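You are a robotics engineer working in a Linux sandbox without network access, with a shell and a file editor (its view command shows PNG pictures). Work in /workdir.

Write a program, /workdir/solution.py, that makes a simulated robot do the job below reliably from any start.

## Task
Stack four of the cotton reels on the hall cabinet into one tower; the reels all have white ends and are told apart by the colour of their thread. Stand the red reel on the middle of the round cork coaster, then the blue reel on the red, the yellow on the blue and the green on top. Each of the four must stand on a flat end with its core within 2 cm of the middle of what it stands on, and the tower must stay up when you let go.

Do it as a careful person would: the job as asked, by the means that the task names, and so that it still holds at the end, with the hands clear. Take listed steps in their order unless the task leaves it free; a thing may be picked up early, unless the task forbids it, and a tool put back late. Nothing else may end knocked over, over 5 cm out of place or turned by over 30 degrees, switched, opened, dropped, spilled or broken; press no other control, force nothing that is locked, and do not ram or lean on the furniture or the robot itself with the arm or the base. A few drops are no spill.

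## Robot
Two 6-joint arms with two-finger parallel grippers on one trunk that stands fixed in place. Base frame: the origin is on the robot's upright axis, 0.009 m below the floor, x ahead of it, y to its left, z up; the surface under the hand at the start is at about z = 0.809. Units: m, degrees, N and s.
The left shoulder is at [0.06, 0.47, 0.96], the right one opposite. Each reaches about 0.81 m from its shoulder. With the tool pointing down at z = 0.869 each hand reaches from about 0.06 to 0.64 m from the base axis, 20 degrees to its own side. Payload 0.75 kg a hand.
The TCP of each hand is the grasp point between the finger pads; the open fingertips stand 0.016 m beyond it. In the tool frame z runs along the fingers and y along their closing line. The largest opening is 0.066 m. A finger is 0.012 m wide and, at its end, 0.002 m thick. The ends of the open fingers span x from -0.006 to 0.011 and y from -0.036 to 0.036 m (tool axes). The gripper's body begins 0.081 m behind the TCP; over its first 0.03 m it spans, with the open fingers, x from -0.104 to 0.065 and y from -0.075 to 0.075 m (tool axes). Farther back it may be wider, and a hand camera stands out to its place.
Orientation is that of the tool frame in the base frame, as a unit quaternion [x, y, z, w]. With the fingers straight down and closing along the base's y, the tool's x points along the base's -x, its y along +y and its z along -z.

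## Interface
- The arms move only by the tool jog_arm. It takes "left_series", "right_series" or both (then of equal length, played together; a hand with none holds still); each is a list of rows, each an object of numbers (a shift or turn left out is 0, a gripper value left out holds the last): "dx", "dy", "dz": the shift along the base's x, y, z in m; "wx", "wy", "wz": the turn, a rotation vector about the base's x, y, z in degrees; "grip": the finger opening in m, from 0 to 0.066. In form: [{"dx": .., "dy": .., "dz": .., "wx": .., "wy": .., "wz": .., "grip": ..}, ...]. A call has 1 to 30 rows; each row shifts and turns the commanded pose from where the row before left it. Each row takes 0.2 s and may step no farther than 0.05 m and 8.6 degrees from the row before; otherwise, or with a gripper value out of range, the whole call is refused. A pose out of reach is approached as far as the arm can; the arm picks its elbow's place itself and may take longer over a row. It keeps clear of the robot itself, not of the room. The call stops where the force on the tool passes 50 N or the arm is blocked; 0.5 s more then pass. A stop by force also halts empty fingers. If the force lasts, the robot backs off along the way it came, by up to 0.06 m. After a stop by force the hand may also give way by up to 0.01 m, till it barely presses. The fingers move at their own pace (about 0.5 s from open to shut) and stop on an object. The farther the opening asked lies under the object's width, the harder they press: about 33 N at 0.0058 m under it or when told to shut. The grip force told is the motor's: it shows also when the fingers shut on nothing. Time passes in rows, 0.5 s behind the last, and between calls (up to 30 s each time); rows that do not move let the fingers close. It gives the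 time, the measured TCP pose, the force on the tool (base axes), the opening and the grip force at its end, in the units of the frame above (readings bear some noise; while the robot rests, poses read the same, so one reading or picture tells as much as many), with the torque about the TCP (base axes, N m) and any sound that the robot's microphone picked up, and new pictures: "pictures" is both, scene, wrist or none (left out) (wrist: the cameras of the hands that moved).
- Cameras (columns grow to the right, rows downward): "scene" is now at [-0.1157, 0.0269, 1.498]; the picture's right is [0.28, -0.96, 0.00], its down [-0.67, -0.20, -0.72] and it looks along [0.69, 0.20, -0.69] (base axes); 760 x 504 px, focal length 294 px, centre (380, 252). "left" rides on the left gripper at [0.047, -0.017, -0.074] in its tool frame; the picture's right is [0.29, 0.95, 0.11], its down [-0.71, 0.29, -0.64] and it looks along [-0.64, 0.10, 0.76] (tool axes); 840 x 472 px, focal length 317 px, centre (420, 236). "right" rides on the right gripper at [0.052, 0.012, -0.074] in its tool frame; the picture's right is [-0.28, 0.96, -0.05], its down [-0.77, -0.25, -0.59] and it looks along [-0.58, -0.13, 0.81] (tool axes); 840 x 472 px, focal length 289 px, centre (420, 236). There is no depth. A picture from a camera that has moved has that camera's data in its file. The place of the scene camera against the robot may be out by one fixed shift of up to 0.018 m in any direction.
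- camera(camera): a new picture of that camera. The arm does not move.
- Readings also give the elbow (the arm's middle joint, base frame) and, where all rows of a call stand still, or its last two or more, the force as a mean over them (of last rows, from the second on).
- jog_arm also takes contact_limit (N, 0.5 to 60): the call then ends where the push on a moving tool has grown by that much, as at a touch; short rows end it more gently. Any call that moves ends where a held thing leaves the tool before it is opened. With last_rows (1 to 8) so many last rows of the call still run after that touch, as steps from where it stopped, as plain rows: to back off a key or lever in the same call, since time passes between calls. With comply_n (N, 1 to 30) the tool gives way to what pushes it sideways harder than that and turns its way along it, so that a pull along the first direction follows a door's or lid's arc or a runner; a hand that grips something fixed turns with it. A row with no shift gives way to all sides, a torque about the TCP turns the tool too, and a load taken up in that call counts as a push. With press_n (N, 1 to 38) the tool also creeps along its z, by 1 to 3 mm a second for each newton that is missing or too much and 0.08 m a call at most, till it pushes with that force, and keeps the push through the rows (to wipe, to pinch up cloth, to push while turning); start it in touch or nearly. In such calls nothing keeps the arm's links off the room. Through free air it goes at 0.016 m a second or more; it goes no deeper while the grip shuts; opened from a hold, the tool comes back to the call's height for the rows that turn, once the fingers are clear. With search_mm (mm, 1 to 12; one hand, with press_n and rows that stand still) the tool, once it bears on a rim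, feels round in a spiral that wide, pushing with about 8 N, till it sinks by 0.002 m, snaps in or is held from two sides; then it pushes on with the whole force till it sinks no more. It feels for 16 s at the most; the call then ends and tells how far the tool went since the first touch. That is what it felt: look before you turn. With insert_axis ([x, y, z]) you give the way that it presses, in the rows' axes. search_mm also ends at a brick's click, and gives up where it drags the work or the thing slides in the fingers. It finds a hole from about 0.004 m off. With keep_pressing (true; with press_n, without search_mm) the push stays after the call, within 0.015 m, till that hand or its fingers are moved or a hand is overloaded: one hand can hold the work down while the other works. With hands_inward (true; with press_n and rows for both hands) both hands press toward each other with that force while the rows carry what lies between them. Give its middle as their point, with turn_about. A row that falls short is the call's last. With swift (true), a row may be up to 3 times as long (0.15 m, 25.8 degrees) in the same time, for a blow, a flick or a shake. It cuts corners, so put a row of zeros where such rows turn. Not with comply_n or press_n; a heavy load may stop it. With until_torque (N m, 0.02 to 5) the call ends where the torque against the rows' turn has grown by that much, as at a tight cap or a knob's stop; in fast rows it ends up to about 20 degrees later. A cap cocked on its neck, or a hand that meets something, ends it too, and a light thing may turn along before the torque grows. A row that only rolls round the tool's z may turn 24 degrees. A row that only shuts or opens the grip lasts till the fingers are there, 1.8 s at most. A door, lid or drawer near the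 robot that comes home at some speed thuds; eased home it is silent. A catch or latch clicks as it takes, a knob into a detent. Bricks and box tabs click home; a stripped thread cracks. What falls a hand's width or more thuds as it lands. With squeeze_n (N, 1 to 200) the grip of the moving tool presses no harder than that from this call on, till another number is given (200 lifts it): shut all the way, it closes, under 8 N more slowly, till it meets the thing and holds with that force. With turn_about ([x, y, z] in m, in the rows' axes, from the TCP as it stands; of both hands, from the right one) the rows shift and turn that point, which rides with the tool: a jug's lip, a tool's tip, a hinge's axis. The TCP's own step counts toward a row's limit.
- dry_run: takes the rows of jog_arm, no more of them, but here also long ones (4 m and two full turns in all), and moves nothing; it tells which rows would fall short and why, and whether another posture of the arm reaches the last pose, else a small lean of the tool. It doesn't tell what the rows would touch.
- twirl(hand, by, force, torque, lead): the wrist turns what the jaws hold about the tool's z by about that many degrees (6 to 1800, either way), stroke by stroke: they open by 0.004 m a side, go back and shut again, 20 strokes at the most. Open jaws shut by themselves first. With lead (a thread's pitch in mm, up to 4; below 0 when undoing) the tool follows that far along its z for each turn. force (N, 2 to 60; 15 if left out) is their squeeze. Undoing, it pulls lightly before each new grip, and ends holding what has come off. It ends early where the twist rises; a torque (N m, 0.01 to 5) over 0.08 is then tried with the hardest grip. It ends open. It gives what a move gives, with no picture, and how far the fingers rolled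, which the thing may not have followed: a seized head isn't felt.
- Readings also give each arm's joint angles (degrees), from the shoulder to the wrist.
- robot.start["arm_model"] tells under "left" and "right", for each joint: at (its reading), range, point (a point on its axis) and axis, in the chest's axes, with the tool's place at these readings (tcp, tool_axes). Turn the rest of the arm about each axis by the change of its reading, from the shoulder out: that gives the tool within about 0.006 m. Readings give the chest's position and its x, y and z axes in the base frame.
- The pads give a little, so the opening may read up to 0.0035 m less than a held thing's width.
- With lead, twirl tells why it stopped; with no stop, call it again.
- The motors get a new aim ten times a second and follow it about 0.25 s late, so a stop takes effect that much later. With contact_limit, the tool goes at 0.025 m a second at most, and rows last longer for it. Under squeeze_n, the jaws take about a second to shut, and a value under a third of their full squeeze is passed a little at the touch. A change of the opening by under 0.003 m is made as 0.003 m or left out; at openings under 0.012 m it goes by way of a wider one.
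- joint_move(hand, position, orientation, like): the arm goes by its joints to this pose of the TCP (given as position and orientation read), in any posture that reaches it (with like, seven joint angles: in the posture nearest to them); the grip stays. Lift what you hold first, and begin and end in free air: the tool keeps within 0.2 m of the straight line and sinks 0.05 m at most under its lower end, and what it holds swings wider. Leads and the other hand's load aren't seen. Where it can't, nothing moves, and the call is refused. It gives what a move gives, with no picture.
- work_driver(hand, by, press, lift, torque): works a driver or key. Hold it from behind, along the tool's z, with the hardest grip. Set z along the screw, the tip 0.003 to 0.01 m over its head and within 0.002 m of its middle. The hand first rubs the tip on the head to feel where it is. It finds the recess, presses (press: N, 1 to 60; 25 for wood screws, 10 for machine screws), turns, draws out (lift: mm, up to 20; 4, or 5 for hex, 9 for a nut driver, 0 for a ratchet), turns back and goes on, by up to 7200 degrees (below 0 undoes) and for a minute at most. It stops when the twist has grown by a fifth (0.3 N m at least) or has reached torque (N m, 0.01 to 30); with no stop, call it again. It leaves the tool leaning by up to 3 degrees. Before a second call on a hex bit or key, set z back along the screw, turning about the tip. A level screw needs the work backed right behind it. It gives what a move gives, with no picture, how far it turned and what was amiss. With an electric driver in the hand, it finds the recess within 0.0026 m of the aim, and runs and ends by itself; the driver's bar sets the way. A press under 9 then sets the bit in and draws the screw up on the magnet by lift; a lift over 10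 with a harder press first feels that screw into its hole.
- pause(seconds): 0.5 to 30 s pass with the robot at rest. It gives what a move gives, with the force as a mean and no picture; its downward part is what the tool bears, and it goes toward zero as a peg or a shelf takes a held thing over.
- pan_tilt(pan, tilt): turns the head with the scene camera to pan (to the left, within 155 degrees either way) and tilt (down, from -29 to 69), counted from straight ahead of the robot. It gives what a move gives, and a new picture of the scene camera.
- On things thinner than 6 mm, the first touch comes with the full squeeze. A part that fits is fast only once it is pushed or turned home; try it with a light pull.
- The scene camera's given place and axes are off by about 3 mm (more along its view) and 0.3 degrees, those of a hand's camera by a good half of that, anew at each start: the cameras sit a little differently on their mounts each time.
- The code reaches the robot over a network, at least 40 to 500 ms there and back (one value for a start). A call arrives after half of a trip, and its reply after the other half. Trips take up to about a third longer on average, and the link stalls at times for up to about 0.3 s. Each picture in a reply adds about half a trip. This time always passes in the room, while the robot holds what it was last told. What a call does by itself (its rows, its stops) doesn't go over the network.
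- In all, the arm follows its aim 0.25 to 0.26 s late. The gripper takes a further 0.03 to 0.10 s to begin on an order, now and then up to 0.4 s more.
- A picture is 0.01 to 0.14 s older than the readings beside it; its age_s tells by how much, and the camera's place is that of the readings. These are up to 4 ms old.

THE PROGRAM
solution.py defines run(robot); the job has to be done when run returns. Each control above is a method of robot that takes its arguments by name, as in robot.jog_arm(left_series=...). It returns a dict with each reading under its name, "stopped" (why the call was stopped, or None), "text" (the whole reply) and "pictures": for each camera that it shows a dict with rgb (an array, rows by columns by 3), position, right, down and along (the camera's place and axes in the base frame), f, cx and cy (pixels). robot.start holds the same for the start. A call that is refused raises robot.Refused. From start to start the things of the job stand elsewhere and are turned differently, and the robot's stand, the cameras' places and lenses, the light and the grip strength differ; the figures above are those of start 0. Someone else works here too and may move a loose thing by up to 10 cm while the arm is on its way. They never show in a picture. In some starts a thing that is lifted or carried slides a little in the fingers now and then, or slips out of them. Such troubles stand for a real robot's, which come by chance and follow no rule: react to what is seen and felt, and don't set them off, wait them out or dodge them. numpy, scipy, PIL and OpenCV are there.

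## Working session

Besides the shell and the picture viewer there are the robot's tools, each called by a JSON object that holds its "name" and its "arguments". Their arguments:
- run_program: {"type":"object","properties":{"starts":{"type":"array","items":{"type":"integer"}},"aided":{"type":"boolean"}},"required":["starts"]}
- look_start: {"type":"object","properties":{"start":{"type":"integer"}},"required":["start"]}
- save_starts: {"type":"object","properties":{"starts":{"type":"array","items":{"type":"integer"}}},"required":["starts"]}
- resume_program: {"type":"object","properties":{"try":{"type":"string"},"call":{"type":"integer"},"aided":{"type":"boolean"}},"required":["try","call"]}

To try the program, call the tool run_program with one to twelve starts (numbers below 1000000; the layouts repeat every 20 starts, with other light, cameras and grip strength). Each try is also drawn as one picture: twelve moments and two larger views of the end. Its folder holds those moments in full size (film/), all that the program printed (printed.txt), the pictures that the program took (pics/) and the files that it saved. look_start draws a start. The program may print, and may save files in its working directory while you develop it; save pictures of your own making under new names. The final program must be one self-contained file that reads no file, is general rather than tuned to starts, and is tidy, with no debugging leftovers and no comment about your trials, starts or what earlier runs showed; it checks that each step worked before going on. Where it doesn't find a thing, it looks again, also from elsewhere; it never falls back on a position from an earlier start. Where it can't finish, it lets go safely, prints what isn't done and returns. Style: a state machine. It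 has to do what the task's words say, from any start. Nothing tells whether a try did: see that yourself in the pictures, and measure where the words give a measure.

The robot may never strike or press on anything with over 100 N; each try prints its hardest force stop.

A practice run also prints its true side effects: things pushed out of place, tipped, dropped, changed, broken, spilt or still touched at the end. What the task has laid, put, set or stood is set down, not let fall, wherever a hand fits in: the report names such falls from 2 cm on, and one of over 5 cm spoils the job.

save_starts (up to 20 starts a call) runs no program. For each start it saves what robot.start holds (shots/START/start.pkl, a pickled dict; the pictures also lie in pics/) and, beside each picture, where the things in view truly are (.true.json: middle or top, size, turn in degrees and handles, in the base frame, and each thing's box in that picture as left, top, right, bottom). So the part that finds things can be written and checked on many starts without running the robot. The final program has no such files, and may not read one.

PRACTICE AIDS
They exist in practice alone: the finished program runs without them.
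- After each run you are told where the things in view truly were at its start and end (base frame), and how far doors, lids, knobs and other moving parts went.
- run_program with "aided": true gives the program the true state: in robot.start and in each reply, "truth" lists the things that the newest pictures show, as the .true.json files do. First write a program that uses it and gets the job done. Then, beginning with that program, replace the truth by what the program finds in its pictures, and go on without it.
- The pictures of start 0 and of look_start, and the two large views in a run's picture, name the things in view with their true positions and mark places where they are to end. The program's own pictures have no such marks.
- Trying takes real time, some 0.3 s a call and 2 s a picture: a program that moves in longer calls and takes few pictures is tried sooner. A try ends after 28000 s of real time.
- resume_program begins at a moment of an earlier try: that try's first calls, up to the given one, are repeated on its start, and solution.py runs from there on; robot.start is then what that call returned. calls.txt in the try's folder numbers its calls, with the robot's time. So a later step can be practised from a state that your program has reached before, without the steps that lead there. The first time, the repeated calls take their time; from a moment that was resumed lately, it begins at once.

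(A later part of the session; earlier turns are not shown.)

```bash
cd /workdir && cat dev/p2_arm.py
```

```text
# ---------------------------------------------------------------- the arms

class Setback(Exception):
    """A step did not work; the state machine recovers from it."""


def tool_axes(yaw, pitch):
    """Tool axes (columns) for fingers that slant by pitch from the vertical towards yaw."""
    return turn(UP * yaw) @ turn([0, -pitch, 0]) @ np.diag([-1.0, 1.0, -1.0])


class Arm:
    """One arm. Its readings are corrected by the tilt that its camera has measured."""

    RISING_LEAD = 0.036     # how far the command runs ahead of a rising hand, per metre of reach

    def __init__(self, robot, side):
        self.robot, self.side = robot, side
        model = robot.start["arm_model"][side]
        shoulder, elbow, wrist = (np.array(model["point"][i]) for i in (1, 3, 5))
        self.upper, self.fore = norm(elbow - shoulder), norm(wrist - elbow)
        self.hand = norm(np.array(model["tcp"]) - wrist)
        self.shoulder = shoulder + robot.start["chest position"]
        self.tilt = np.eye(3)
        self.offset = np.zeros(3)   # from the map to this arm's readings
        self.calibrated = False
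        self.lead = 0.0             # commanded height above the reached one
        self.view = None
        self.read(robot.start)
        self.camera = self.to_tool(self.view.place)
        self.camera_body = self.to_tool(self.view.place - 0.01 * self.view.axes[2])

    def read(self, reply):
        self.position = np.array(reply[f"{self.side}_position"], float)
        self.axes = self.tilt @ Rotation.from_quat(reply[f"{self.side}_orientation"]).as_matrix()
        self.opening = reply[f"{self.side}_gripper_width"]
        if self.side in (reply.get("pictures") or {}):
            self.view = View(reply["pictures"][self.side])
            self.tilt_view(self.tilt)

    def tilt_view(self, rotation):
        self.view.place = self.position + rotation @ (self.view.place - self.position)
        self.view.axes = self.view.axes @ rotation.T

    def level_on(self, reel):
        """Take a standing reel as a plumb line; gives the reel in the corrected frame."""
        if angle(reel.axis, UP) > 9:
            return reel
        rotation = turn_between(reel.axis, UP)
        self.tilt, self.axes = rotation @ self.tilt, rotation @ self.axes
        self.tilt_view(rotation)
        return reel.moved(-self.position).moved(self.position, rotation)

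    def to_tool(self, point):
        return (point - self.position) @ self.axes

    def heading(self, point):
        return np.degrees(np.arctan2(*(point - self.shoulder)[1::-1]))

    def run(self, rows, look=False, **options):
        reply = self.robot.jog_arm(**{f"{self.side}_series": rows},
                                   pictures="wrist" if look else "none", **options)
        aimed = self.position[2] + self.lead + sum(row.get("dz", 0) for row in rows)
        self.read(reply)
        self.lead = float(np.clip(aimed - self.position[2], -0.02, 0.03))
        if reply["stopped"]:
            self.lead = 0.0
            raise Setback(f"the {self.side} arm was stopped: {reply['stopped']}")

    def look(self):
        self.run([{"dx": 0.0}], look=True)

    def nudge(self, shift, axes=None, speed=0.03, look=False, lead=None):
        """Shift the command, turn the tool to the given axes, and let the arm settle.

        First the command swings about the shoulder to the given lead. That takes up
        the joint's play, and the hand stays where it is.
        """
        spin = np.zeros(3)
        if axes is not None:
            spin = Rotation.from_matrix(axes @ self.axes.T).as_rotvec(degrees=True)
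        count = int(np.clip(np.ceil(max(norm(shift) / (0.2 * speed), norm(spin) / 5)), 1, 26))
        shares = np.linspace(0, 1, count + 1)[:, None]
        out = np.array([self.elbow_room(self.position + s * shift, turn(s * spin) @ self.axes)
                        for s in shares])
        bulge = np.maximum(norm(out) - np.linspace(norm(out[0]), norm(out[-1]), count + 1), 0)
        path = shares * shift + bulge[:, None] * unit(out)
        steps = [np.r_[step, spin / count] for step in np.diff(path, axis=0)]
        if lead is None:
            lead = min(self.lead, 0.003) if shift[2] < 0 else self.lead
        if lead != self.lead:
            reach = self.position - self.shoulder
            swing = np.cross(flat(reach), UP) * (lead - self.lead) / norm(flat(reach)) ** 2
            steps.insert(0, np.r_[np.cross(swing, reach), np.degrees(swing)])
        rows = [dict(zip(("dx", "dy", "dz", "wx", "wy", "wz"), s.tolist())) for s in steps]
        self.run(rows + [{"dx": 0.0}] * (3 if look else 1), look)

    def go(self, position, axes=None, speed=0.12, look=False):
        """Move to a place, with the lead that suits the way the shoulder will turn."""
        final = self.axes if axes is None else axes
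        position = position + self.elbow_room(position, final)
        if self.elevation(position, final) > self.elevation(self.position, self.axes) + 0.5:
            lead = max(self.lead, self.RISING_LEAD * norm(flat(self.position - self.shoulder)))
        else:
            lead = min(self.lead, 0.0)
        self.nudge(position - self.position, axes, speed, look, lead)

    def rise_to(self, height, look=False):
        if height > self.position[2] + 0.005 or look:
            self.go(flat(self.position) + UP * max(height, self.position[2]), speed=0.09, look=look)

    def grip(self, opening):
        self.run([{"grip": float(opening)}, {"dx": 0.0}, {"dx": 0.0}], squeeze_n=SQUEEZE)

    def park(self, aside=0.73):
        """Draw the hand aside, out of the scene camera's way."""
        place = np.array([0.3, aside * self.shoulder[1], ROUGH_HEIGHT + 0.23])
        axes = tool_axes(self.heading(place), 0)
        place += self.elbow_room(place, axes)
        if norm(place - self.position) > 0.035:
            self.rise_to(ROUGH_HEIGHT + 0.2)
            self.go(place, axes, speed=0.17)

    def wrist(self, position, axes):
        """The wrist as seen from the shoulder."""
        return position - self.hand * axes[:, 2] - self.shoulder

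    def elevation(self, position, axes):
        """The angle of the upper arm from straight down."""
        wrist = self.wrist(position, axes)
        return angle(wrist, -UP) + corner(self.upper, norm(wrist), self.fore)

    def elbow_room(self, position, axes):
        """The outward shift that a pose needs for the upper arm to keep its least lean."""
        wrist = self.wrist(position, axes)
        lean = np.radians(ARM_LEAN[self.side])
        drop = min(abs(self.upper * np.cos(lean) - wrist[2]), self.fore)
        least = self.upper * np.sin(lean) + np.sqrt(self.fore ** 2 - drop ** 2)
        return unit(flat(wrist)) * max(least - norm(flat(wrist)), 0)

    def strain(self, position, axes):
        """A cost for stretching the arm or twisting its wrist; infinite out of reach."""
        fingers, wrist = axes[:, 2], self.wrist(position, axes)
        spare = self.upper + self.fore - norm(wrist)
        if spare < 0.012 or norm(flat(wrist)) < 0.12 or self.elbow_room(position, axes).any():
            return np.inf
        elbow_axis = unit(np.cross(UP, wrist))
        forearm = turn(elbow_axis * corner(self.fore, norm(wrist), self.upper)) @ unit(wrist)
        wrist_axis = np.cross(forearm, fingers)
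        bend, roll = angle(forearm, fingers), angle(wrist_axis, elbow_axis)
        if bend > 118 or roll > 140 or angle(wrist_axis, axes[:, 1]) > 150:
            return np.inf
        return 3 * ramp(spare, 0.045, 0.012) ** 2 + 2 * ramp(bend, 16, 0) + ramp(roll, 70, 140)

    def boxes(self, opening):
        """The gripper as boxes in the tool frame: lower and upper corners."""
        inner = opening / 2
        boxes = [((-0.022, -0.076, -0.108), (0.022, 0.076, -0.079)),
                 ((-0.036, -0.03, -0.24), (0.036, 0.03, -0.1)),
                 ((-0.105, -0.024, -0.135), (-0.03, 0.024, -0.082)),
                 (self.camera_body - 0.011, self.camera_body + 0.011)]
        for x0, x1, thick, z0, z1 in ((-0.006, 0.007, 0.003, 0.008, 0.016),
                                      (-0.008, 0.014, 0.007, -0.004, 0.008),
                                      (-0.011, 0.022, 0.013, -0.02, -0.004),
                                      (-0.014, 0.031, 0.02, -0.036, -0.02),
                                      (-0.019, 0.036, 0.028, -0.08, -0.036)):
            boxes += [((x0, inner, z0), (x1, inner + thick, z1)),
                      ((x0, -inner - thick, z0), (x1, -inner, z1))]
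        return np.array(boxes)


# ---------------------------------------------------------------- planning

@dataclass
class Pose:
    """A tool pose on the map, with the opening of the fingers there and its cost."""
    position: np.ndarray
    axes: np.ndarray
    opening: float
    cost: float


@dataclass
class Plan:
    arm: Arm
    grasp: Pose
    goal: np.ndarray    # the point on the map on which the reel is to rest
    to_tower: bool
    stand: bool = True  # False: a lying reel is only moved to where there is room


def best_of(poses):
    return min((p for p in poses if np.isfinite(p.cost)), key=lambda p: p.cost, default=None)


class Planner:
    """Chooses how to move one reel among the other things on the map."""

    CORNERS = np.array(list(product((0, 1), repeat=3)))

    def __init__(self, chart, reel, others, stacked):
        self.map, self.reel, self.stacked = chart, reel, stacked
        self.others = others
        ground = chart.clutter_without([reel] + others)
        self.ground = ground
        self.solid = np.concatenate([ground + UP * h for h in (0.01, 0.022, 0.033)]
                                    + [r.points() for r in others])
        self.maybe = np.concatenate([ground[::3] + UP * h for h in (0.06, 0.09, 0.12)])

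    def tower_top(self):
        if self.stacked:
            return self.map.tower[self.stacked - 1].centre + HALF * UP
        return self.map.coaster

    @staticmethod
    def distance(points, position, axes, boxes):
        local = (points[norm(points - position) < 0.2] - position) @ axes
        outside = np.maximum(boxes[:, None, 0] - local, local - boxes[:, None, 1])
        return norm(np.maximum(outside, 0)).min(initial=1.0)

    def rate(self, arm, position, axes, opening):
        """Cost a pose, together with the way to it along the fingers."""
        way = [position - axes[:, 2] * back for back in (0, 0.025, 0.05, 0.1)]
        cost = max(arm.strain(p + arm.offset, axes) for p in (way[0], way[3], way[0] + 0.05 * UP))
        if np.isfinite(cost):
            boxes = arm.boxes(opening)
            corners = position + boxes[:, self.CORNERS, range(3)].reshape(-1, 3) @ axes.T
            room = min(self.map.back + WALL_GAP - (corners @ self.map.to_wall).max(),
                       *(self.distance(self.solid, p, axes, boxes) for p in way))
            cost += 8 * ramp(room, 0.025, 0) ** 2 if room > 0.003 else np.inf
            cost += 0.5 * ramp(self.distance(self.maybe, position, axes, boxes), 0.02, 0)
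            swivel = angle(axes[:, 1], tool_axes(arm.heading(position), 0)[:, 1])
            slant = angle(axes[:, 2], -UP)
            cost += (swivel / 50) ** 2 + ((slant - 28) / 14) ** 2 + 1.5 * (opening < WIDE)
        return Pose(position, axes, opening, cost)

    def grasp(self, arm, pitch, yaws):
        """The best grasp with this pitch, or None."""
        poses = []
        for yaw, opening in product(yaws, (WIDE, NARROW)):
            axes = tool_axes(yaw, pitch)
            poses.append(self.rate(arm, grasp_point(self.reel, axes), axes, opening))
        return best_of(poses)

    def release(self, arm, centre, up, goal, lean=0.0):
        """The best pose to set a held reel (centre and up in the tool frame) on a goal."""
        poses = []
        for x, _, z in (up, -up):
            level = np.degrees(np.arctan2(-x, -z))
            pitch = np.clip(level, *PITCH_RANGE)
            if abs(pitch - level) > lean + 0.1:
                continue
            for swivel, opening in product(SWIVELS, (WIDE, NARROW)):
                axes = tool_axes(arm.heading(goal) + swivel, pitch)
                position = goal + UP * depth_below(axes @ up) - axes @ centre
                poses.append(self.rate(arm, position, axes, opening))
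                poses[-1].cost += (abs(pitch - level) / 12) ** 2
        return best_of(poses)

    def approaches(self, arm, stand):
        """The pitches at which the reel may be grasped, each with its yaws."""
        if self.reel.upright:
            return [(pitch, arm.heading(self.reel.centre) + SWIVELS) for pitch in range(15, 51, 5)]
        by_thread = np.degrees(np.arctan2(*self.reel.axis[1::-1])) + np.array([0, 180])
        if stand:       # from beyond it, so that the hand can tip forward and raise it
            return [(pitch, by_thread) for pitch in (-30, -22, -14)]
        return ([(pitch, by_thread) for pitch in (-15, 0, 15, 28)]
                + [(pitch, by_thread + 90) for pitch in (0, 15, 30, 40, 50)])

    def transfer(self, arms, goal, to_tower, stand=True):
        """The cheapest plan that brings the reel to a goal, or None."""
        options = []
        for arm in arms:
            for pitch, yaws in self.approaches(arm, stand):
                grasp = self.grasp(arm, pitch, yaws)
                if grasp is None:
                    continue
                up = self.reel.axis if stand and not self.reel.upright else UP
                release = self.release(arm, (self.reel.centre - grasp.position) @ grasp.axes,
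                                       up @ grasp.axes, goal, 0 if to_tower else SAFE_LEAN)
                if release is not None:
                    options.append((grasp.cost + release.cost,
                                    Plan(arm, grasp, goal, to_tower, stand)))
        return min(options, key=lambda o: o[0])[1] if options else None

    def free_spots(self, near):
        """Roomy places on the bare top, best first."""
        spots = Map.MIDDLE + level_grid(0.24, 0.02)
        spots = spots[self.map.on_top(spots, 0.06)
                      & (norm(flat(spots - self.map.coaster)) > COASTER_RADIUS + 0.035)]
        room = cKDTree(self.solid[:, :2]).query(spots[:, :2])[0]
        wall = self.map.back - spots @ self.map.to_wall
        merit = np.minimum(room, 0.12) + np.minimum(wall, 0.16) - 0.3 * norm(flat(spots - near))
        chosen = []
        for i in np.argsort(-merit):
            if room[i] > 0.04 and all(norm(spots[i] - other) > 0.05 for other in chosen):
                chosen.append(spots[i])
        return chosen[:6]

    def plan(self, arms, to_tower):
        """Straight to the tower if that can be done, else to a free spot on the way there."""
        if to_tower and self.reel.upright:
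            plan = self.transfer(arms, self.tower_top(), True)
            if plan:
                return plan
        for stand in (True, False):
            near = self.reel.centre if stand and not self.reel.upright else Map.MIDDLE
            for spot in self.free_spots(near):
                plan = self.transfer(arms, spot, False, stand)
                if plan:
                    return plan
        return None

    def travel_height(self, start, end):
        """A height of the TCP at which hand and load clear all that stands near a path."""
        path = np.linspace(start[:2], end[:2], 20)
        near = cKDTree(path).query(self.solid[:, :2])[0] < 0.13
        return self.solid[near, 2].max(initial=ROUGH_HEIGHT + COASTER_THICKNESS) + 0.055


def grasp_point(reel, axes):
    """Where the TCP goes: high enough for the fingertips to stay off the ground."""
    return reel.centre + GRASP_RISE * (UP if reel.upright else axes[:, 2] / axes[2, 2])


def depth_below(axis):
    """How far a reel with this axis reaches below its centre."""
    return HALF * abs(axis[2]) + END_RADIUS * norm(axis[:2])
```

```bash
cd /workdir && cat dev/p3_job.py
```

```text
# ---------------------------------------------------------------- the state machine

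class State(Enum):
    SURVEY = auto()     # map the top with the scene camera, choose the next reel
    SEARCH = auto()     # something is missing: look from elsewhere
    PLAN = auto()       # choose the hand, the grasp and the goal
    SIGHT = auto()      # find the reel with the hand camera
    GRASP = auto()      # close in on it and shut the fingers
    LIFT = auto()
    CARRY = auto()      # bring it over its goal and find that with the hand camera
    REFIND = auto()     # the goal is not where it was: map again, reel in hand
    STACK = auto()      # lower it by sight onto the coaster or the tower
    PUT_DOWN = auto()   # or lower it onto a free spot
    RELEASE = auto()
    CHECK = auto()      # see that it stands as it should
    WITHDRAW = auto()   # rise straight up, clear of it
    RECOVER = auto()
    GIVE_UP = auto()
    DONE = auto()


class Job:
    """Each state is a method of the same name that returns the next state."""

    # Head pan and tilt, and how far aside the hands wait, for repeated surveys.
    LOOKS = ((0, 48, 0.73), (12, 54, 0.85), (-12, 42, 0.45))
    MAX_SETBACKS, MAX_PLANS = 20, 45

    def __init__(self, robot):
        self.robot = robot
        self.arms = [Arm(robot, side) for side in HANDS]
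        self.stacked = 0        # reels that were set on the tower and seen to stand there
        self.setbacks = self.plans = self.looks = self.refinds = 0
        self.doubted = []       # reels of the map that a hand camera did not confirm
        self.map = self.planner = self.move = self.drop = None
        self.loose = {}         # colour: reel on the map
        self.reel = None        # the reel being moved, on the map
        self.seen = None        # the same reel as the hand camera last saw it
        self.held = None        # the same reel in the tool frame
        self.held_up = None     # the direction in the tool frame that was up at the grasp
        self.rest = None        # the point on which it is to rest, in the arm's frame

    def run(self):
        state = State.SURVEY
        while state is not State.DONE:
            try:
                state = getattr(self, state.name.lower())()
            except (Setback, self.robot.Refused) as trouble:
                print(f"{state.name}: {trouble}")
                self.setbacks += 1
                if state is State.GIVE_UP:
                    return
                state = State.RECOVER if self.setbacks < self.MAX_SETBACKS + 3 else State.GIVE_UP

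    # ---- looking and deciding

    def survey(self):
        pan, tilt, aside = self.LOOKS[self.looks]
        for arm in sorted(self.arms, key=lambda a: a is not self.arm):
            arm.park(aside)
        self.draw_map(pan, tilt)
        if len(self.map.tower) < self.stacked or self.missing():
            return State.SEARCH
        return self.choose_reel()

    def draw_map(self, pan, tilt):
        picture = self.robot.pan_tilt(pan=pan, tilt=tilt)["pictures"]["scene"]
        self.map = Map(View(picture, far=True))
        self.loose = {}
        for colour, candidates in self.map.candidates.items():
            likely = [reel for reel in candidates if self.doubts_about(reel) < 2]
            if likely:
                self.loose[colour] = likely[0]

    def doubts_about(self, reel):
        return sum(r.colour == reel.colour and norm(r.centre - reel.centre) < 0.012
                   for r in self.doubted)

    def missing(self):
        """The name of a thing that is needed now but is not on the map."""
        if self.map.coaster is None:
            return "coaster"
        count = len(self.map.tower)
        if count <= self.stacked and count < len(ORDER) and ORDER[count] not in self.loose:
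            return ORDER[count]
        return None

    def search(self):
        self.looks = (self.looks + 1) % len(self.LOOKS)
        if self.looks:
            return State.SURVEY
        for arm in self.arms:
            if self.missing():
                self.sweep(arm)
        if self.missing():
            print(f"Could not find: {self.missing()}")
            return State.GIVE_UP
        return self.choose_reel()

    def sweep(self, arm):
        """Pass a hand camera over the top until nothing is missing."""
        self.arm = arm
        for x, aside in ((0.38, 0.6), (0.26, 0.3), (0.38, 0.3), (0.38, 0.0), (0.26, 0.0)):
            place = np.array([x, aside * arm.shoulder[1], ROUGH_HEIGHT + COASTER_THICKNESS])
            arm.go(place + 0.2 * UP, tool_axes(0, 10), look=True)
            if self.missing() == "coaster":
                coaster = find_coaster(arm.view, place + [0.06, 0, 0] + level_grid(0.1, 0.005))
                if coaster is not None:
                    self.map.find_tower(self.map.view, coaster - flat(arm.offset))
            else:
                anywhere = Reel(self.missing(), Map.MIDDLE + HALF * UP + arm.offset, UP)
                reel = search_reel(arm.view, anywhere, 0.6)
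                if reel is not None and reel.score > GOOD_FIT:
                    self.loose[reel.colour] = reel.moved(-arm.offset)
            if not self.missing():
                break
        arm.park()

    def choose_reel(self):
        """The next reel in the order, unless another one is in its way."""
        self.looks = 0
        tower = self.map.tower
        self.stacked = min(self.stacked, len(tower))
        if self.stacked == len(ORDER):
            print("Done: the tower stands on the coaster, " + ", ".join(ORDER) + ".")
            return State.DONE
        in_the_way = [reel for reel in self.loose.values()
                      if norm(flat(reel.centre - self.map.coaster)) < 0.04]
        if len(tower) > self.stacked:
            self.reel = tower[-1]
        elif in_the_way and not tower:
            self.reel = in_the_way[-1]
        else:
            self.reel = self.loose[ORDER[self.stacked]]
        return State.PLAN

    def make_planner(self):
        reels = self.map.tower + list(self.loose.values())
        others = [reel for reel in reels if reel.colour != self.reel.colour]
        self.planner = Planner(self.map, self.reel, others, self.stacked)

    def plan(self):
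        self.plans += 1
        if self.setbacks >= self.MAX_SETBACKS or self.plans > self.MAX_PLANS:
            return State.GIVE_UP
        self.make_planner()
        self.move = self.planner.plan(self.arms, self.reel.colour == ORDER[self.stacked])
        if self.move is None:
            self.doubted.append(self.reel)
            raise Setback(f"no clear way to move the {self.reel.colour} reel")
        if self.move.arm is not self.arm:
            self.arm.park()
            self.arm = self.move.arm
        return State.SIGHT

    def travel(self, position, axes):
        """Go over whatever is in the way, come down to a pose and take a picture there."""
        arm = self.arm
        height = self.planner.travel_height(arm.position - arm.offset, position - arm.offset)
        height = max(height + (arm.offset[2] if arm.calibrated else 0.02), position[2] + 0.012)
        if norm(flat(position - arm.position)) > 0.02 or angle(arm.axes[:, 1], axes[:, 1]) > 8:
            arm.rise_to(height)
            arm.go(flat(position) + height * UP, axes, speed=0.15 if self.held is None else 0.1)
        arm.go(position, axes, speed=0.06, look=True)

    # ---- picking up

    def sight(self):
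        arm, grasp = self.arm, self.move.grasp
        if abs(arm.opening - grasp.opening) > 0.004:
            arm.grip(grasp.opening)
        expected = self.reel.moved(arm.offset)
        for lookout in ([0.02, 0, -0.11], [0.07, 0, -0.17]):
            self.travel(grasp.position + arm.offset + grasp.axes @ lookout, grasp.axes)
            seen = search_reel(arm.view, expected, 0.12)
            if seen is not None and seen.score > 1.2 * FAIR_FIT:
                break
        else:
            self.doubted.append(self.reel)
            raise Setback(f"the {self.reel.colour} reel is not where the map has it")
        self.seen = arm.level_on(seen)
        drift = self.seen.centre - expected.centre
        if norm(drift) > (0.02 if arm.calibrated else 0.032) and not self.doubts_about(self.reel):
            self.doubted.append(self.reel)
            raise Setback(f"the {self.reel.colour} reel has moved")
        arm.offset, arm.calibrated = arm.offset + drift, True
        turned = abs(self.seen.axis @ self.reel.axis) < np.cos(np.radians(10))
        self.reel = self.seen.moved(-arm.offset)
        return State.PLAN if turned or norm(drift) > 0.012 else State.GRASP

    def grasp(self):
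        arm, axes = self.arm, self.move.grasp.axes
        for back in (0.055, 0.025, 0.008):
            axes = self.squared_up(axes)
            miss = grasp_point(self.seen, axes) - back * axes[:, 2] - arm.position
            arm.go(arm.position + miss, axes if back > 0.01 else None, speed=0.05, look=True)
            self.see_standing(level=back > 0.04)
        for attempt in range(5):
            miss = grasp_point(self.seen, axes) - arm.position
            if norm(flat(miss)) < 0.002 + 0.0007 * attempt and -0.002 < miss[2] < 0.004:
                break
            arm.nudge(miss, look=True)
            self.see_standing()
        else:
            raise Setback(f"the fingers did not come round the {self.reel.colour} reel")
        arm.offset[2] = self.seen.centre[2] - self.reel.centre[2]
        self.held = self.seen.moved(-arm.position).moved(0, arm.axes.T)
        self.held_up, self.refinds = UP @ arm.axes, 0
        arm.grip(0.0)
        self.check_grip()
        return State.LIFT

    def squared_up(self, axes):
        """Turn a grasp so that it closes straight across or along a lying reel."""
        if self.seen.upright:
            return axes
        along = unit(flat(self.seen.axis))
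        across = np.cross(UP, along)
        nearest = max((along, across, -along, -across), key=lambda line: line @ axes[:, 1])
        return turn_between(axes[:, 1], nearest) @ axes

    def see_standing(self, level=False):
        """Follow the reel that the hand is closing in on."""
        view = self.arm.view
        if abs(unit(self.seen.centre - view.place) @ self.seen.axis) > 0.93:
            return      # seen end on, it shows no thread
        reel = fit_reel(view, self.seen, 0.004, 2 if self.seen.upright else 5)
        if reel.score < max(FAIR_FIT, 0.6 * self.seen.score):
            reel = search_reel(view, self.seen, 0.012)
        if reel is None or norm(reel.centre - self.seen.centre) > 0.012:
            raise Setback(f"the {self.reel.colour} reel has moved")
        self.seen = self.arm.level_on(reel) if level else reel

    def holds(self):
        return 1.4 * THREAD_RADIUS < self.arm.opening < 1.3 * REEL_HEIGHT

    def check_grip(self):
        if not self.holds():
            raise Setback(f"the {self.reel.colour} reel is not in the fingers")

    def see_held(self):
        """Measure anew how the reel sits in the fingers, for it may have slid."""
        self.check_grip()
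        arm = self.arm
        reel = track_held_reel(arm.view, self.held.moved(arm.position, arm.axes), arm.axes[:, 1])
        if reel.score < 0.75 * FAIR_FIT:
            raise Setback(f"the {reel.colour} reel cannot be made out in the fingers")
        self.held = reel.moved(-arm.position).moved(0, arm.axes.T)
        self.seen = reel

    def lift(self):
        self.arm.rise_to(self.arm.position[2] + 0.045, look=True)
        self.see_held()
        return State.CARRY

    # ---- setting down

    def held_top(self):
        """The direction in the tool frame that is to point up when the reel is set down."""
        return self.held.axis if self.move.stand else self.held_up

    def over_rest(self, gap, axes):
        """The place of the TCP at which the held reel hangs this far over its rest."""
        height = gap + depth_below(axes @ self.held.axis)
        return self.rest + height * UP - axes @ self.held.centre

    def righted(self, axes):
        """The tool axes nearest to these at which the held reel is upright."""
        axis = axes @ self.held.axis
        return turn_between(axis * np.sign(axis[2]), UP) @ axes

    def carry(self):
        arm, move = self.arm, self.move
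        self.drop = self.planner.release(arm, self.held.centre, self.held_top(), move.goal,
                                         0 if move.to_tower else SAFE_LEAN + 5)
        if self.drop is None:
            raise Setback(f"the {self.reel.colour} reel sits badly in the fingers")
        self.rest = move.goal + arm.offset
        if not move.to_tower:
            self.travel(self.over_rest(0.03, self.drop.axes), self.drop.axes)
            return State.PUT_DOWN
        axes = self.righted(self.drop.axes)
        gap = np.interp(angle(axes[:, 2], -UP), (28, 50), (0.006, -0.004))  # keeps the rest in view
        self.travel(self.over_rest(gap, axes) - 0.055 * axes[:, 2], axes)
        self.see_held()
        expected, within = self.rest, 0.05 if self.refinds else 0.025
        if self.stacked:
            support = search_reel(arm.view, self.support(), within, self.seen)
            if support is None or angle(support.axis, UP) > 12:
                return State.REFIND
            sight = arm.level_on(support).centre + HALF * UP - arm.view.place
            # The distance is the picture's weak point: the height of the grasp has a say in it.
            higher = np.clip((expected - arm.view.place - sight)[2] / 2, -0.0015, 0.0015)
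            self.rest = arm.view.place + sight * (1 + higher / sight[2])
        elif not self.see_rest(within):
            return State.REFIND
        if norm(self.rest - expected) > 0.025:
            arm.offset += self.rest - expected
            return State.CARRY
        return State.STACK

    def support(self):
        return Reel(ORDER[self.stacked - 1], self.rest - HALF * UP, UP)

    def see_rest(self, within=0.012):
        """Find the coaster or the tower's top again; False if it is not there."""
        view = self.arm.view
        if self.stacked:
            support = fit_reel(view, self.support(), 0.003, 1, self.seen, known=UP)
            rest = support.centre + HALF * UP if support.score > 0.75 * FAIR_FIT else None
        else:
            rest = find_coaster(view, self.rest + level_grid(within, 0.005), self.seen)
        if rest is None or norm(rest - self.rest) > within:
            return False
        self.rest = rest
        return True

    def refind(self):
        arm, old_goal = self.arm, self.move.goal
        self.refinds += 1
        if self.refinds > 3:
            raise Setback("the hand camera does not find the place for the reel")
        away = unit(flat(arm.shoulder - old_goal)) * (0.14 + 0.06 * self.refinds)
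        height = self.planner.travel_height(old_goal, old_goal + away)
        self.travel(flat(old_goal + away) + height * UP + arm.offset, arm.axes)
        clutter = self.planner.ground
        self.draw_map(*self.LOOKS[self.refinds - 1][:2])
        self.map.clutter = clutter      # the new picture has the arm in it
        if self.map.coaster is None or len(self.map.tower) < self.stacked:
            return State.REFIND
        self.make_planner()
        self.move.goal = self.planner.tower_top()
        return State.CARRY

    def stack(self):
        arm = self.arm
        for attempt in range(4):
            if attempt:
                arm.rise_to(self.over_rest(0.035, arm.axes)[2])
            axes = self.righted(arm.axes)
            arm.go(self.over_rest(0.022, axes), axes, speed=0.04, look=True)
            borne = min(arm.lead, -0.004) - 0.007   # a lead that free air does not give
            for step in range(10):
                self.see_held()
                if not self.see_rest():
                    return State.REFIND
                miss = self.over_rest(0, arm.axes) - arm.position
                gap, aside = -miss[2], norm(flat(miss))
                if angle(self.righted(arm.axes)[:, 2], arm.axes[:, 2]) > 5 + attempt:
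                    break
                down = gap < 0.001 or arm.lead < borne
                if gap < 0.0045 and aside < (0.003 if down else 0.002) + 0.0002 * (step + attempt):
                    if not down:
                        self.touch_down(gap, 0.001 if self.stacked else 0.002)
                    if self.sits_well():
                        return State.RELEASE
                    break
                if down:
                    self.rest = self.rest + UP * np.clip(gap / 2, 0, 0.003)
                    break
                sink = min(0.55 * gap, gap - 0.003 - 0.5 * aside)
                arm.nudge(flat(miss) - max(sink, 0.0005 if gap > 0.003 else 0) * UP, look=True)
        raise Setback(f"the {self.reel.colour} reel could not be lined up")

    def touch_down(self, gap, doubt):
        """Lower by a gap that is known within some doubt; stop where the hand is borne."""
        arm, start, asked = self.arm, self.arm.position[2], 0.0
        step = max(gap - doubt, 0.001)
        while step > 0.0004:
            arm.nudge(-step * UP, speed=0.012)
            asked += step
            sunk = start - arm.position[2]
            if asked - sunk > (0.003 if sunk > gap - 2 * doubt else 0.009):
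                return
            step = min(gap + doubt - sunk, 0.002)

    def sits_well(self):
        self.arm.look()
        self.see_held()
        if not self.see_rest():
            return False
        miss = self.over_rest(0, self.arm.axes) - self.arm.position
        return norm(flat(miss)) < (0.0045 if self.stacked else 0.008) and miss[2] > -0.004

    def put_down(self):
        self.see_held()
        self.arm.go(self.over_rest(0.012, self.arm.axes), speed=0.04)
        self.touch_down(self.arm.position[2] - self.over_rest(0, self.arm.axes)[2], 0.009)
        return State.RELEASE

    def release(self):
        arm = self.arm
        arm.nudge(np.zeros(3), lead=max(arm.lead, 0.008))   # else the hand sinks as it opens
        arm.grip(REEL_HEIGHT + 0.008)
        self.held = None
        arm.grip(self.drop.opening)
        if arm.opening < REEL_HEIGHT + 0.008:
            raise Setback("the fingers did not open")
        return State.CHECK if self.move.to_tower else State.WITHDRAW

    def check(self):
        arm, colour = self.arm, self.reel.colour
        arm.look()
        self.seen = fit_reel(arm.view, Reel(colour, self.rest + HALF * UP, UP), 0.004, 2)
        self.rest = flat(self.rest) + UP * (self.seen.centre[2] - HALF)
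        if self.seen.score < FAIR_FIT or not self.see_rest():
            raise Setback(f"the {colour} reel does not stand where it was set")
        aside = norm(flat(self.seen.centre - self.rest))
        if aside > (0.007 if self.stacked else 0.011):
            raise Setback(f"the {colour} reel stands {1000 * aside:.0f} mm off the middle")
        print(f"The {colour} reel stands, {1000 * aside:.0f} mm from the middle.")
        self.stacked += 1
        return State.WITHDRAW

    def withdraw(self):
        self.arm.rise_to(self.arm.position[2] + 0.035)
        return State.SURVEY

    # ---- when things go wrong

    def recover(self):
        """Get clear. A reel that is still in the fingers goes down on a free spot."""
        arm = self.arm
        arm.look()
        if self.held is None or not self.holds():
            self.held = None
            if arm.opening > REEL_HEIGHT:
                arm.grip(max(arm.opening, NARROW + 0.008))
            return State.WITHDRAW
        if self.setbacks <= self.MAX_SETBACKS:
            spots = self.planner.free_spots(arm.position - arm.offset)
            for stand, spot in product((True, False), spots):
                self.move = Plan(arm, self.move.grasp, spot, False, stand)
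                if self.planner.release(arm, self.held.centre, self.held_top(), spot, SAFE_LEAN):
                    return State.CARRY
        return State.GIVE_UP

    def give_up(self):
        print("Not done: not stacked are " + ", ".join(ORDER[self.stacked:]) + ".")
        arm = self.arm
        if self.held is not None and self.holds():      # back to where it came from
            axes = self.move.grasp.axes
            self.rest = self.reel.centre - depth_below(self.reel.axis) * UP + arm.offset
            self.travel(self.over_rest(0.012, axes), axes)
            self.touch_down(0.012, 0.009)
            arm.grip(self.move.grasp.opening)
        for arm in sorted(self.arms, key=lambda a: a is not self.arm):
            arm.park()
        return State.DONE


def run(robot):
    Job(robot).run()
```

```bash
cd /workdir && cat dev/p1_vision.py
```

```text
# ---------------------------------------------------------------- pictures

class View:
    """One picture with its camera, and the maps that are derived from it."""

    def __init__(self, picture, far=False):
        self.far = far
        self.place = np.array(picture["position"], float)
        self.axes = np.array([picture[k] for k in ("right", "down", "along")], float)
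        self.f = picture["f"]
        self.middle = np.array([picture["cx"], picture["cy"]]) - 0.5
        self.rgb = cv2.GaussianBlur(np.asarray(picture["rgb"], np.float32), (0, 0),
                                    0.4 if far else 0.7)
        self.light = np.log(self.rgb.mean(2) + 8)
        r, g, b = np.moveaxis(np.log(self.rgb + 8), 2, 0)
        self.colour = np.dstack([r - (g + b) / 2, 0.866 * (g - b)])
        self.colour += WOOD - self.wood_colour()
        self.saturation = norm(self.colour)
        self.hue = np.degrees(np.arctan2(self.colour[..., 1], self.colour[..., 0]))
        self.maps = {}

    def wood_colour(self):
        x, y = np.meshgrid(np.arange(0.22, 0.6, 0.004), np.arange(-0.4, 0.45, 0.004))
        pixels = self.project(np.stack([x, y, np.full_like(x, ROUGH_HEIGHT)], -1))
        colours, peaks = self.sample(self.colour, pixels), self.sample(self.rgb.max(2), pixels)
        warm = (colours.min(2) > 0) & (norm(colours) < 0.6) & (peaks > 55)
        unclipped = warm & (peaks < 252)
        if unclipped.sum() > 0.2 * warm.sum():
            warm = unclipped
        return np.median(colours[warm], 0) if warm.sum() > 100 else 0.65 * WOOD

    def project(self, points):
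        local = (points - self.place) @ self.axes.T
        return self.middle + self.f * local[..., :2] / np.maximum(local[..., 2:], 1e-3)

    def ray(self, pixels):
        """Directions through the pixels, of unit depth."""
        return (pixels - self.middle) / self.f @ self.axes[:2] + self.axes[2]

    def on_plane(self, pixels, height):
        rays = self.ray(pixels)
        return self.place + rays * (height - self.place[2]) / np.minimum(rays[..., 2:], -1e-3)

    def scale(self, point):
        """Pixels per metre at a point."""
        return self.f / max((point - self.place) @ self.axes[2], 0.03)

    def visible(self, hidden_by=None):
        """A mask of the picture without its border and without a reel in the foreground."""
        mask = np.zeros_like(self.light)
        mask[4:-4, 4:-4] = 1
        if hidden_by is not None:
            corners = self.project(hidden_by.points(0.0005)).round().astype(np.int32)
            cv2.fillConvexPoly(mask, cv2.convexHull(corners), 0)
        return mask

    @staticmethod
    def sample(image, pixels):
        """The image's values at a two-dimensional array of pixels; zero outside."""
        return cv2.remap(image, np.clip(pixels, -9, 9999).astype(np.float32), None,
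                         cv2.INTER_LINEAR)

    def cached(self, key, make):
        if key not in self.maps:
            self.maps[key] = make().astype(np.float32)
        return self.maps[key]

    def darkness(self):
        """How much darker than its surroundings each pixel is."""
        return self.cached("dark", lambda: np.log(
            cv2.medianBlur(self.rgb.mean(2).astype(np.uint8), 25) + 8.0) - self.light)

    def likeness(self, colour):
        """How much each pixel looks like a thread, a white end, cork or wood: 0 to 1."""
        def near_hue(hue, width):
            return ramp(abs((self.hue - hue + 180) % 360 - 180), 1.3 * width, 0.8 * width)

        def make():
            if colour == "white":
                lit = ramp(self.darkness(), 0.3, 0.05) if self.far else ramp(self.light, 3.1, 3.6)
                return ramp(self.saturation, 0.33, 0.15) * lit
            if colour == "wood":
                return near_hue(WOOD_HUE, 18) * ramp(self.saturation, 0.12, 0.24)
            if colour == "cork":    # not capped at 1: wood in the shade is warm too
                warmth = self.saturation * (1 + 8 / (self.rgb.mean(2) + 4)) - 1.05 * norm(WOOD)
                return near_hue(WOOD_HUE, 16) * np.maximum(warmth, 0) / 0.2
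            hue, width, pale, full = THREADS[colour]
            if self.far:    # small patches are washed out, but stand out by being dark
                return (near_hue(hue, max(width, 22)) * ramp(self.saturation, 0.17, 0.4)
                        * ramp(self.darkness(), 0.1, 0.35))
            lit = ramp(self.rgb.max(2), 12, 40) if colour == "blue" else 1   # not the fingers
            return near_hue(hue, width) * ramp(self.saturation, pale, full) * lit
        return self.cached(colour, make)

    def slope(self, colour, blur):
        """Gradient of a likeness, scaled so that a clean border gives 1."""
        def make():
            rows, columns = np.gradient(cv2.GaussianBlur(self.likeness(colour), (0, 0), blur))
            return np.dstack([columns, rows]) * 2.5 * np.hypot(blur, 0.8)
        return self.cached((colour, blur), make)

    def contrast(self, pixels, normals):
        """Strength of the picture's edges across the normals, whatever their colours."""
        def make():
            v, u = np.gradient(8 * np.sqrt(self.rgb + 8), axis=(0, 1))
            return np.dstack([(u * u).mean(2), (u * v).mean(2), (v * v).mean(2)])
        uu, uv, vv = np.moveaxis(self.sample(self.cached("edges", make), pixels), -1, 0)
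        u, v = normals[..., 0], normals[..., 1]
        return 0.5 * np.log1p(abs(uu * u * u + 2 * uv * u * v + vv * v * v))

    def patches(self, colour, least):
        """Middle and area of each patch of a thread's colour, largest first."""
        mask = (self.likeness(colour) > 0.5).astype(np.uint8)
        if not self.far:
            mask = cv2.morphologyEx(mask, cv2.MORPH_OPEN, np.ones((3, 3), np.uint8))
        _, _, stats, middles = cv2.connectedComponentsWithStats(mask)
        found = [(m, s[cv2.CC_STAT_AREA]) for m, s in zip(middles[1:], stats[1:])]
        return sorted((p for p in found if p[1] >= least), key=lambda p: -p[1])


# ---------------------------------------------------------------- reels in a picture

@dataclass
class Reel:
    colour: str
    centre: np.ndarray
    axis: np.ndarray
    score: float = 0.0      # how well the colours along its outline agree
    sharpness: float = 0.0  # how closely its outline follows the edges

    @property
    def upright(self):
        return abs(self.axis[2]) > 0.75

    def points(self, grow=0.0):
        """Points round the ends and the waist."""
        around, height = np.meshgrid(np.radians(np.arange(0, 360, 22.5)), [-1, 0, 1])
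        radius = END_RADIUS + grow
        local = np.stack([radius * np.cos(around), radius * np.sin(around),
                          (HALF + grow) * height], -1)
        return self.centre + local.reshape(-1, 3) @ frame_around(self.axis)

    def moved(self, shift, rotation=np.eye(3)):
        """This reel turned about the origin, then shifted."""
        return replace(self, centre=rotation @ self.centre + shift, axis=rotation @ self.axis)


# The stretches of a reel's outline: the thread's borders with the two ends, the
# thread's sides, and the rims of the near and the far end against the background.
BORDERS, SIDES, RIM, FAR_RIM = slice(0, 28), slice(28, 40), slice(40, 64), slice(64, 78)


def outline(view, centres, axes):
    """Pixels and inward normals along the outlines of a batch of reels."""
    sight = view.place - centres
    along = (sight * axes).sum(-1, keepdims=True)
    across = sight - along * axes
    axes = np.where(along < 0, -axes, axes)
    front = unit(across)
    side = np.cross(axes, front)
    limb = np.arccos(np.minimum(THREAD_RADIUS / (norm(across) + 1e-9), 1))[:, None]
    inner = HALF - END_THICKNESS
    heights = np.linspace(-0.9 * inner, 0.4 * inner, 7)

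    def arc(first, last, count=15):
        return np.radians(np.linspace(first, last, count))[None]

    pixels, normals = [], []
    for radius, around, height in ((END_RADIUS, arc(55, -55), inner),
                                   (THREAD_RADIUS, arc(-70, 70), -inner),
                                   (THREAD_RADIUS, limb, heights),
                                   (THREAD_RADIUS, -limb, heights[::-1]),
                                   (END_RADIUS, arc(66, 90, 4), inner),
                                   (END_RADIUS, arc(-90, -66, 4), inner),
                                   (END_RADIUS, limb, np.linspace(inner, HALF, 3)),
                                   (END_RADIUS, -limb, np.linspace(HALF, inner, 3)),
                                   (END_RADIUS, arc(90, 270), HALF),
                                   (END_RADIUS, arc(-80, -40, 5), -HALF),
                                   (END_RADIUS, arc(40, 80, 5), -HALF),
                                   (END_RADIUS, limb, np.linspace(-HALF, -inner, 4)),
                                   (END_RADIUS, -limb, np.linspace(-inner, -HALF, 4))):
        line = view.project(centres[:, None] + np.reshape(height, (1, -1, 1)) * axes[:, None]
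                            + radius * np.cos(around)[..., None] * front[:, None]
                            + radius * np.sin(around)[..., None] * side[:, None])
        pixels.append((line[:, 1:] + line[:, :-1]) / 2)
        normals.append(unit(np.diff(line, axis=1))[..., ::-1] * [1, -1])
    return np.concatenate(pixels, 1), np.concatenate(normals, 1)


def agreement(view, colour, pixels, normals, blur):
    """How well the colours change across each outline point as a reel's would: up to 1."""
    thread = (view.sample(view.slope(colour, blur), pixels) * normals).sum(-1)
    white = (view.sample(view.slope("white", blur), pixels) * normals).sum(-1)
    fits = 0.65 * thread - 0.35 * white
    fits[:, SIDES] = thread[:, SIDES]
    fits[:, RIM.start:] = white[:, RIM.start:]
    return fits


def fit_reel(view, guess, slack, lean, hidden_by=None, known=np.zeros(3)):
    """Fit a reel's outline to a close picture, within about slack (m) and lean (degrees).

    Along the direction `known`, the guess is better than the picture and is kept.
    """
    shifts = frame_around(known if known.any() else guess.centre - view.place)
    leans = frame_around(guess.axis)[:2]
    lean = np.radians(lean)
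    scale = view.scale(guess.centre)
    depth = 0 if known.any() else norm(guess.centre - view.place) / REEL_HEIGHT
    doubt = np.array([2 * slack, 2 * slack, 2 * slack, lean, lean])
    visible = view.visible(hidden_by)

    def pose(x):
        return guess.centre + x[:, :3] @ shifts, unit(guess.axis + x[:, 3:] @ leans)

    def score(x, blur, sharp):
        pixels, normals = outline(view, *pose(x))
        fits = agreement(view, guess.colour, pixels, normals, blur) * view.sample(visible, pixels)
        if sharp is not None:
            fits[:, SIDES] *= 0.3     # sheen and shade falsify the colour there
            fits = 0.6 * sharp * (fits + view.contrast(pixels, normals))
        return fits.mean(1) - 0.01 * np.square(x / doubt).sum(1)

    def refine(x, reach, sharp=None):
        blur, sway = max(1.0, round(0.6 * reach * scale)), min(lean, 40 * reach)
        spread = [reach, reach, min(reach, 0.003) * depth, sway, sway]
        return maximise(lambda rows: score(rows, blur, sharp), x, spread)

    def judge(x):
        pixels, normals = outline(view, *pose(x[None]))
        weights = view.sample(visible, pixels)
        fits = agreement(view, guess.colour, pixels, normals, max(1.0, round(0.0006 * scale)))
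        sharpness = np.mean(weights * (fits + view.contrast(pixels, normals)))
        weights[:, RIM.start:] *= 0.4
        near, far = np.split(pixels[:, BORDERS], 2, axis=1)
        dye = view.sample(view.likeness(guess.colour), 0.7 * near + 0.3 * far[:, ::-1]).mean()
        return ramp(dye, 0.03, 0.2) * (fits * weights).sum() / max(weights.sum(), 24), sharpness

    rough = refine(refine(np.zeros(5), slack), 0.0016)
    fine = refine(rough, 0.0007, view.sample(visible, outline(view, *pose(rough[None]))[0]))
    centres, axes = pose(fine[None])
    return Reel(guess.colour, centres[0], axes[0], *np.maximum(judge(rough), judge(fine)))


def track_held_reel(view, last, hinge):
    """Fit a reel that may have slid between the fingers, or swung about their closing line."""
    still = fit_reel(view, last, 0.002, 1.5, known=last.centre - view.place)
    if (norm(still.centre - last.centre) < 0.001 and angle(still.axis, last.axis) < 1.5
            and still.sharpness > 0.9 * last.sharpness):
        return still
    tries = [fit_reel(view, Reel(last.colour, still.centre, turn(hinge * swing) @ last.axis), 0.006, 4)
             for swing in range(-40, 41, 10)]
    best = fit_reel(view, max(tries, key=lambda reel: reel.sharpness), 0.002, 2)
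    return max(tries + [best, still], key=lambda reel: reel.sharpness + 0.04 * (reel is still))


def search_reel(view, expected, within, hidden_by=None):
    """Find a reel, standing or lying, in a close picture near where it is expected."""
    attitudes = [(expected.axis, 6), (UP, 6)] + [(axis, 15) for axis in RING[:len(RING) // 2:6]]
    guesses = []
    for middle, area in view.patches(expected.colour, 40)[:8]:
        centre = view.on_plane(middle, expected.centre[2])
        share = area / (2 * THREAD_RADIUS * view.scale(centre)) ** 2
        if norm(centre - expected.centre) < within + 0.03 and 0.03 < share < 4:
            for axis, lean in attitudes:
                thread = outline(view, centre[None], axis[None])[0][0, :RIM.start].mean(0)
                guesses.append((view.on_plane(2 * middle - thread, centre[2]), axis, lean))
    best = None
    for centre, axis, lean in guesses + [(expected.centre, expected.axis, 6)]:
        reel = Reel(expected.colour, centre, axis)
        for slack in (0.008, 0.003):
            reel = fit_reel(view, reel, slack, lean, hidden_by)
        near = norm(reel.centre - expected.centre) < within
        if near and reel.score > (best.score if best else FAIR_FIT):
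            best = reel
            if best.score > GOOD_FIT:
                break
    return best


def match_far_reel(view, colour, centre, axes, within=0.012, rim=True):
    """The best match of a reel in a distant picture, on a level grid about a centre."""
    centres = centre + level_grid(within, 0.0015)
    best = None
    for axis in axes:
        pixels, normals = outline(view, centres, np.tile(axis, (len(centres), 1)))
        scores = agreement(view, colour, pixels, normals, 0.9)[:, :RIM.stop if rim else RIM.start]
        scores = scores.mean(1)
        if best is None or scores.max() > best.score:
            best = Reel(colour, centres[scores.argmax()], axis, scores.max())
    return best


# ---------------------------------------------------------------- the coaster in a picture

def find_coaster(view, centres, hidden_by=None):
    """The middle of the coaster's top face, sought about these level points; or None."""
    visible = view.visible(hidden_by) * (view.light > 3.4)
    visible = cv2.erode(cv2.dilate(visible, np.ones((5, 5))), np.ones((7, 7)))

    def rate(fits, weights):
        return (fits * weights).sum(1) / np.maximum(weights.sum(1), 0.4 * weights.shape[1])

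    inside, outside = (view.project(centres[:, None] + share * COASTER_RADIUS * RING[::2])
                       for share in (0.88, 1.14))
    steps = view.sample(view.likeness("cork"), inside) - view.sample(view.likeness("cork"), outside)
    guess = centres[rate(np.tanh(steps),
                         view.sample(visible, inside) * view.sample(visible, outside)).argmax()]

    def rim(x):
        """The outline runs round the top face behind, and round the foot in front."""
        front = (view.place - guess) @ RING.T > COASTER_RADIUS
        points = (guess + flat(x)[:, None] + (COASTER_RADIUS + x[:, 2:, None]) * RING
                  - COASTER_THICKNESS * front[:, None] * UP)
        pixels = view.project(points)
        ahead = view.project(points + 0.001 * np.cross(UP, RING))
        return pixels, unit(ahead - pixels)[..., ::-1] * [1, -1]

    def score(x, reach, weights, sharp=0.0):
        """x holds the shifts along the top and a change of the radius."""
        pixels, normals = rim(x)
        slope = view.slope("cork", max(1.0, round(0.5 * reach * view.scale(guess))))
        fits = np.tanh((view.sample(slope, pixels) * normals).sum(-1))
        return (rate(fits + sharp * view.contrast(pixels, normals), weights)
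                - 0.01 * np.square(x[:, 2] / 0.001))

    x = np.zeros(3)
    for reach, sharp in ((0.005, 0.0), (0.002, 0.3)):
        weights = view.sample(visible, rim(x[None])[0])
        x = maximise(lambda rows: score(rows, reach, weights, sharp), x, [reach, reach, 0.001])
    return guess + flat(x) if score(x[None], 0.002, weights)[0] > 0.36 else None


# ---------------------------------------------------------------- the map of the cabinet top

class Map:
    """What the scene camera shows of the cabinet top, laid out at ROUGH_HEIGHT."""

    MIDDLE = np.array([0.4, 0.0, ROUGH_HEIGHT])

    def __init__(self, view):
        self.view = view
        self.find_edges(view)
        places = self.MIDDLE + COASTER_THICKNESS * UP + level_grid(0.3, 0.005)
        self.find_tower(view, find_coaster(view, places[self.on_top(places, 0.03)]))
        self.candidates = {c: self.find_loose(view, c) for c in ORDER[len(self.tower):]}
        self.find_clutter(view)

    def find_edges(self, view):
        """The back edge, along which the wall runs, and the front edge."""
        depths, lengths = np.arange(0.15, 0.8, 0.002), np.arange(-0.35, 0.4, 0.01)

        def profile(image, normal):
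            points = depths[:, None, None] * normal + lengths[:, None] * np.cross(UP, normal)
            return view.sample(image, view.project(points + ROUGH_HEIGHT * UP))

        normals = [turn(UP * yaw)[:, 0] for yaw in np.arange(-15, 15.1, 0.5)]
        drops = np.array([-ndimage.gaussian_filter1d(
            profile(view.likeness("wood"), n).mean(1), 1.5, order=1) for n in normals])
        best, at = np.unravel_index((drops * (depths > 0.4)).argmax(), drops.shape)
        self.to_wall, self.back = normals[best], depths[at]
        rise = np.median(ndimage.gaussian_filter1d(
            profile(view.light, self.to_wall), 1.5, axis=0, order=1), axis=1)
        steps = depths[(rise > 0.03) & (depths < self.back - 0.2)]
        self.front = steps.max() if len(steps) else self.back - 0.3

    def on_top(self, points, margin=0.0):
        depth = points @ self.to_wall
        return (depth > self.front + margin) & (depth < self.back - margin)

    def find_tower(self, view, coaster):
        """The reels that stand on the coaster in the right order."""
        self.coaster, self.tower = coaster, []
        if self.coaster is None:
            return
        centre = self.coaster + HALF * UP
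        for colour in ORDER:
            reel = match_far_reel(view, colour, centre, [UP], 0.015, rim=False)
            if reel.score < TOWER_FIT or norm(reel.centre - centre) > 0.016:
                break
            self.tower.append(reel)
            centre = reel.centre + REEL_HEIGHT * UP

    def find_loose(self, view, colour):
        """The places where a loose reel of this colour may be, best first."""
        lying = RING[:len(RING) // 2:3]
        found = []
        for middle, area in view.patches(colour, 8):
            centre = view.on_plane(middle, ROUGH_HEIGHT + HALF)
            if self.coaster is not None and norm(flat(centre - self.coaster)) < COASTER_RADIUS:
                centre = view.on_plane(middle, self.coaster[2] + HALF)
            if (self.on_top(centre, -0.015) and abs(centre[1]) < 0.6
                    and area < 1.5 * (REEL_HEIGHT * view.scale(centre)) ** 2):
                standing = match_far_reel(view, colour, centre, [UP], 0.018)
                fallen = match_far_reel(view, colour, centre, lying, 0.009)
                found.append(standing if standing.score > 0.85 * fallen.score else fallen)
        return sorted((r for r in found if r.score > FAR_FIT), key=lambda r: -r.score)

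    def find_clutter(self, view):
        """Ground points of whatever is neither wood nor cork."""
        points = (self.MIDDLE + level_grid(0.54, 0.006)).reshape(181, 181, 3)
        other = view.sample(view.likeness("wood"), view.project(points)) < 0.3
        self.clutter = points[ndimage.binary_opening(other & self.on_top(points, 0.008),
                                                     np.ones((2, 2)))]

    def clutter_without(self, reels):
        """The clutter that is not accounted for by these reels."""
        free = np.prod([self.view.visible(reel) for reel in reels], axis=0)
        free = cv2.erode(free, np.ones((7, 7)))
        return self.clutter[self.view.sample(free, self.view.project(self.clutter)[None])[0] > 0.5]
```

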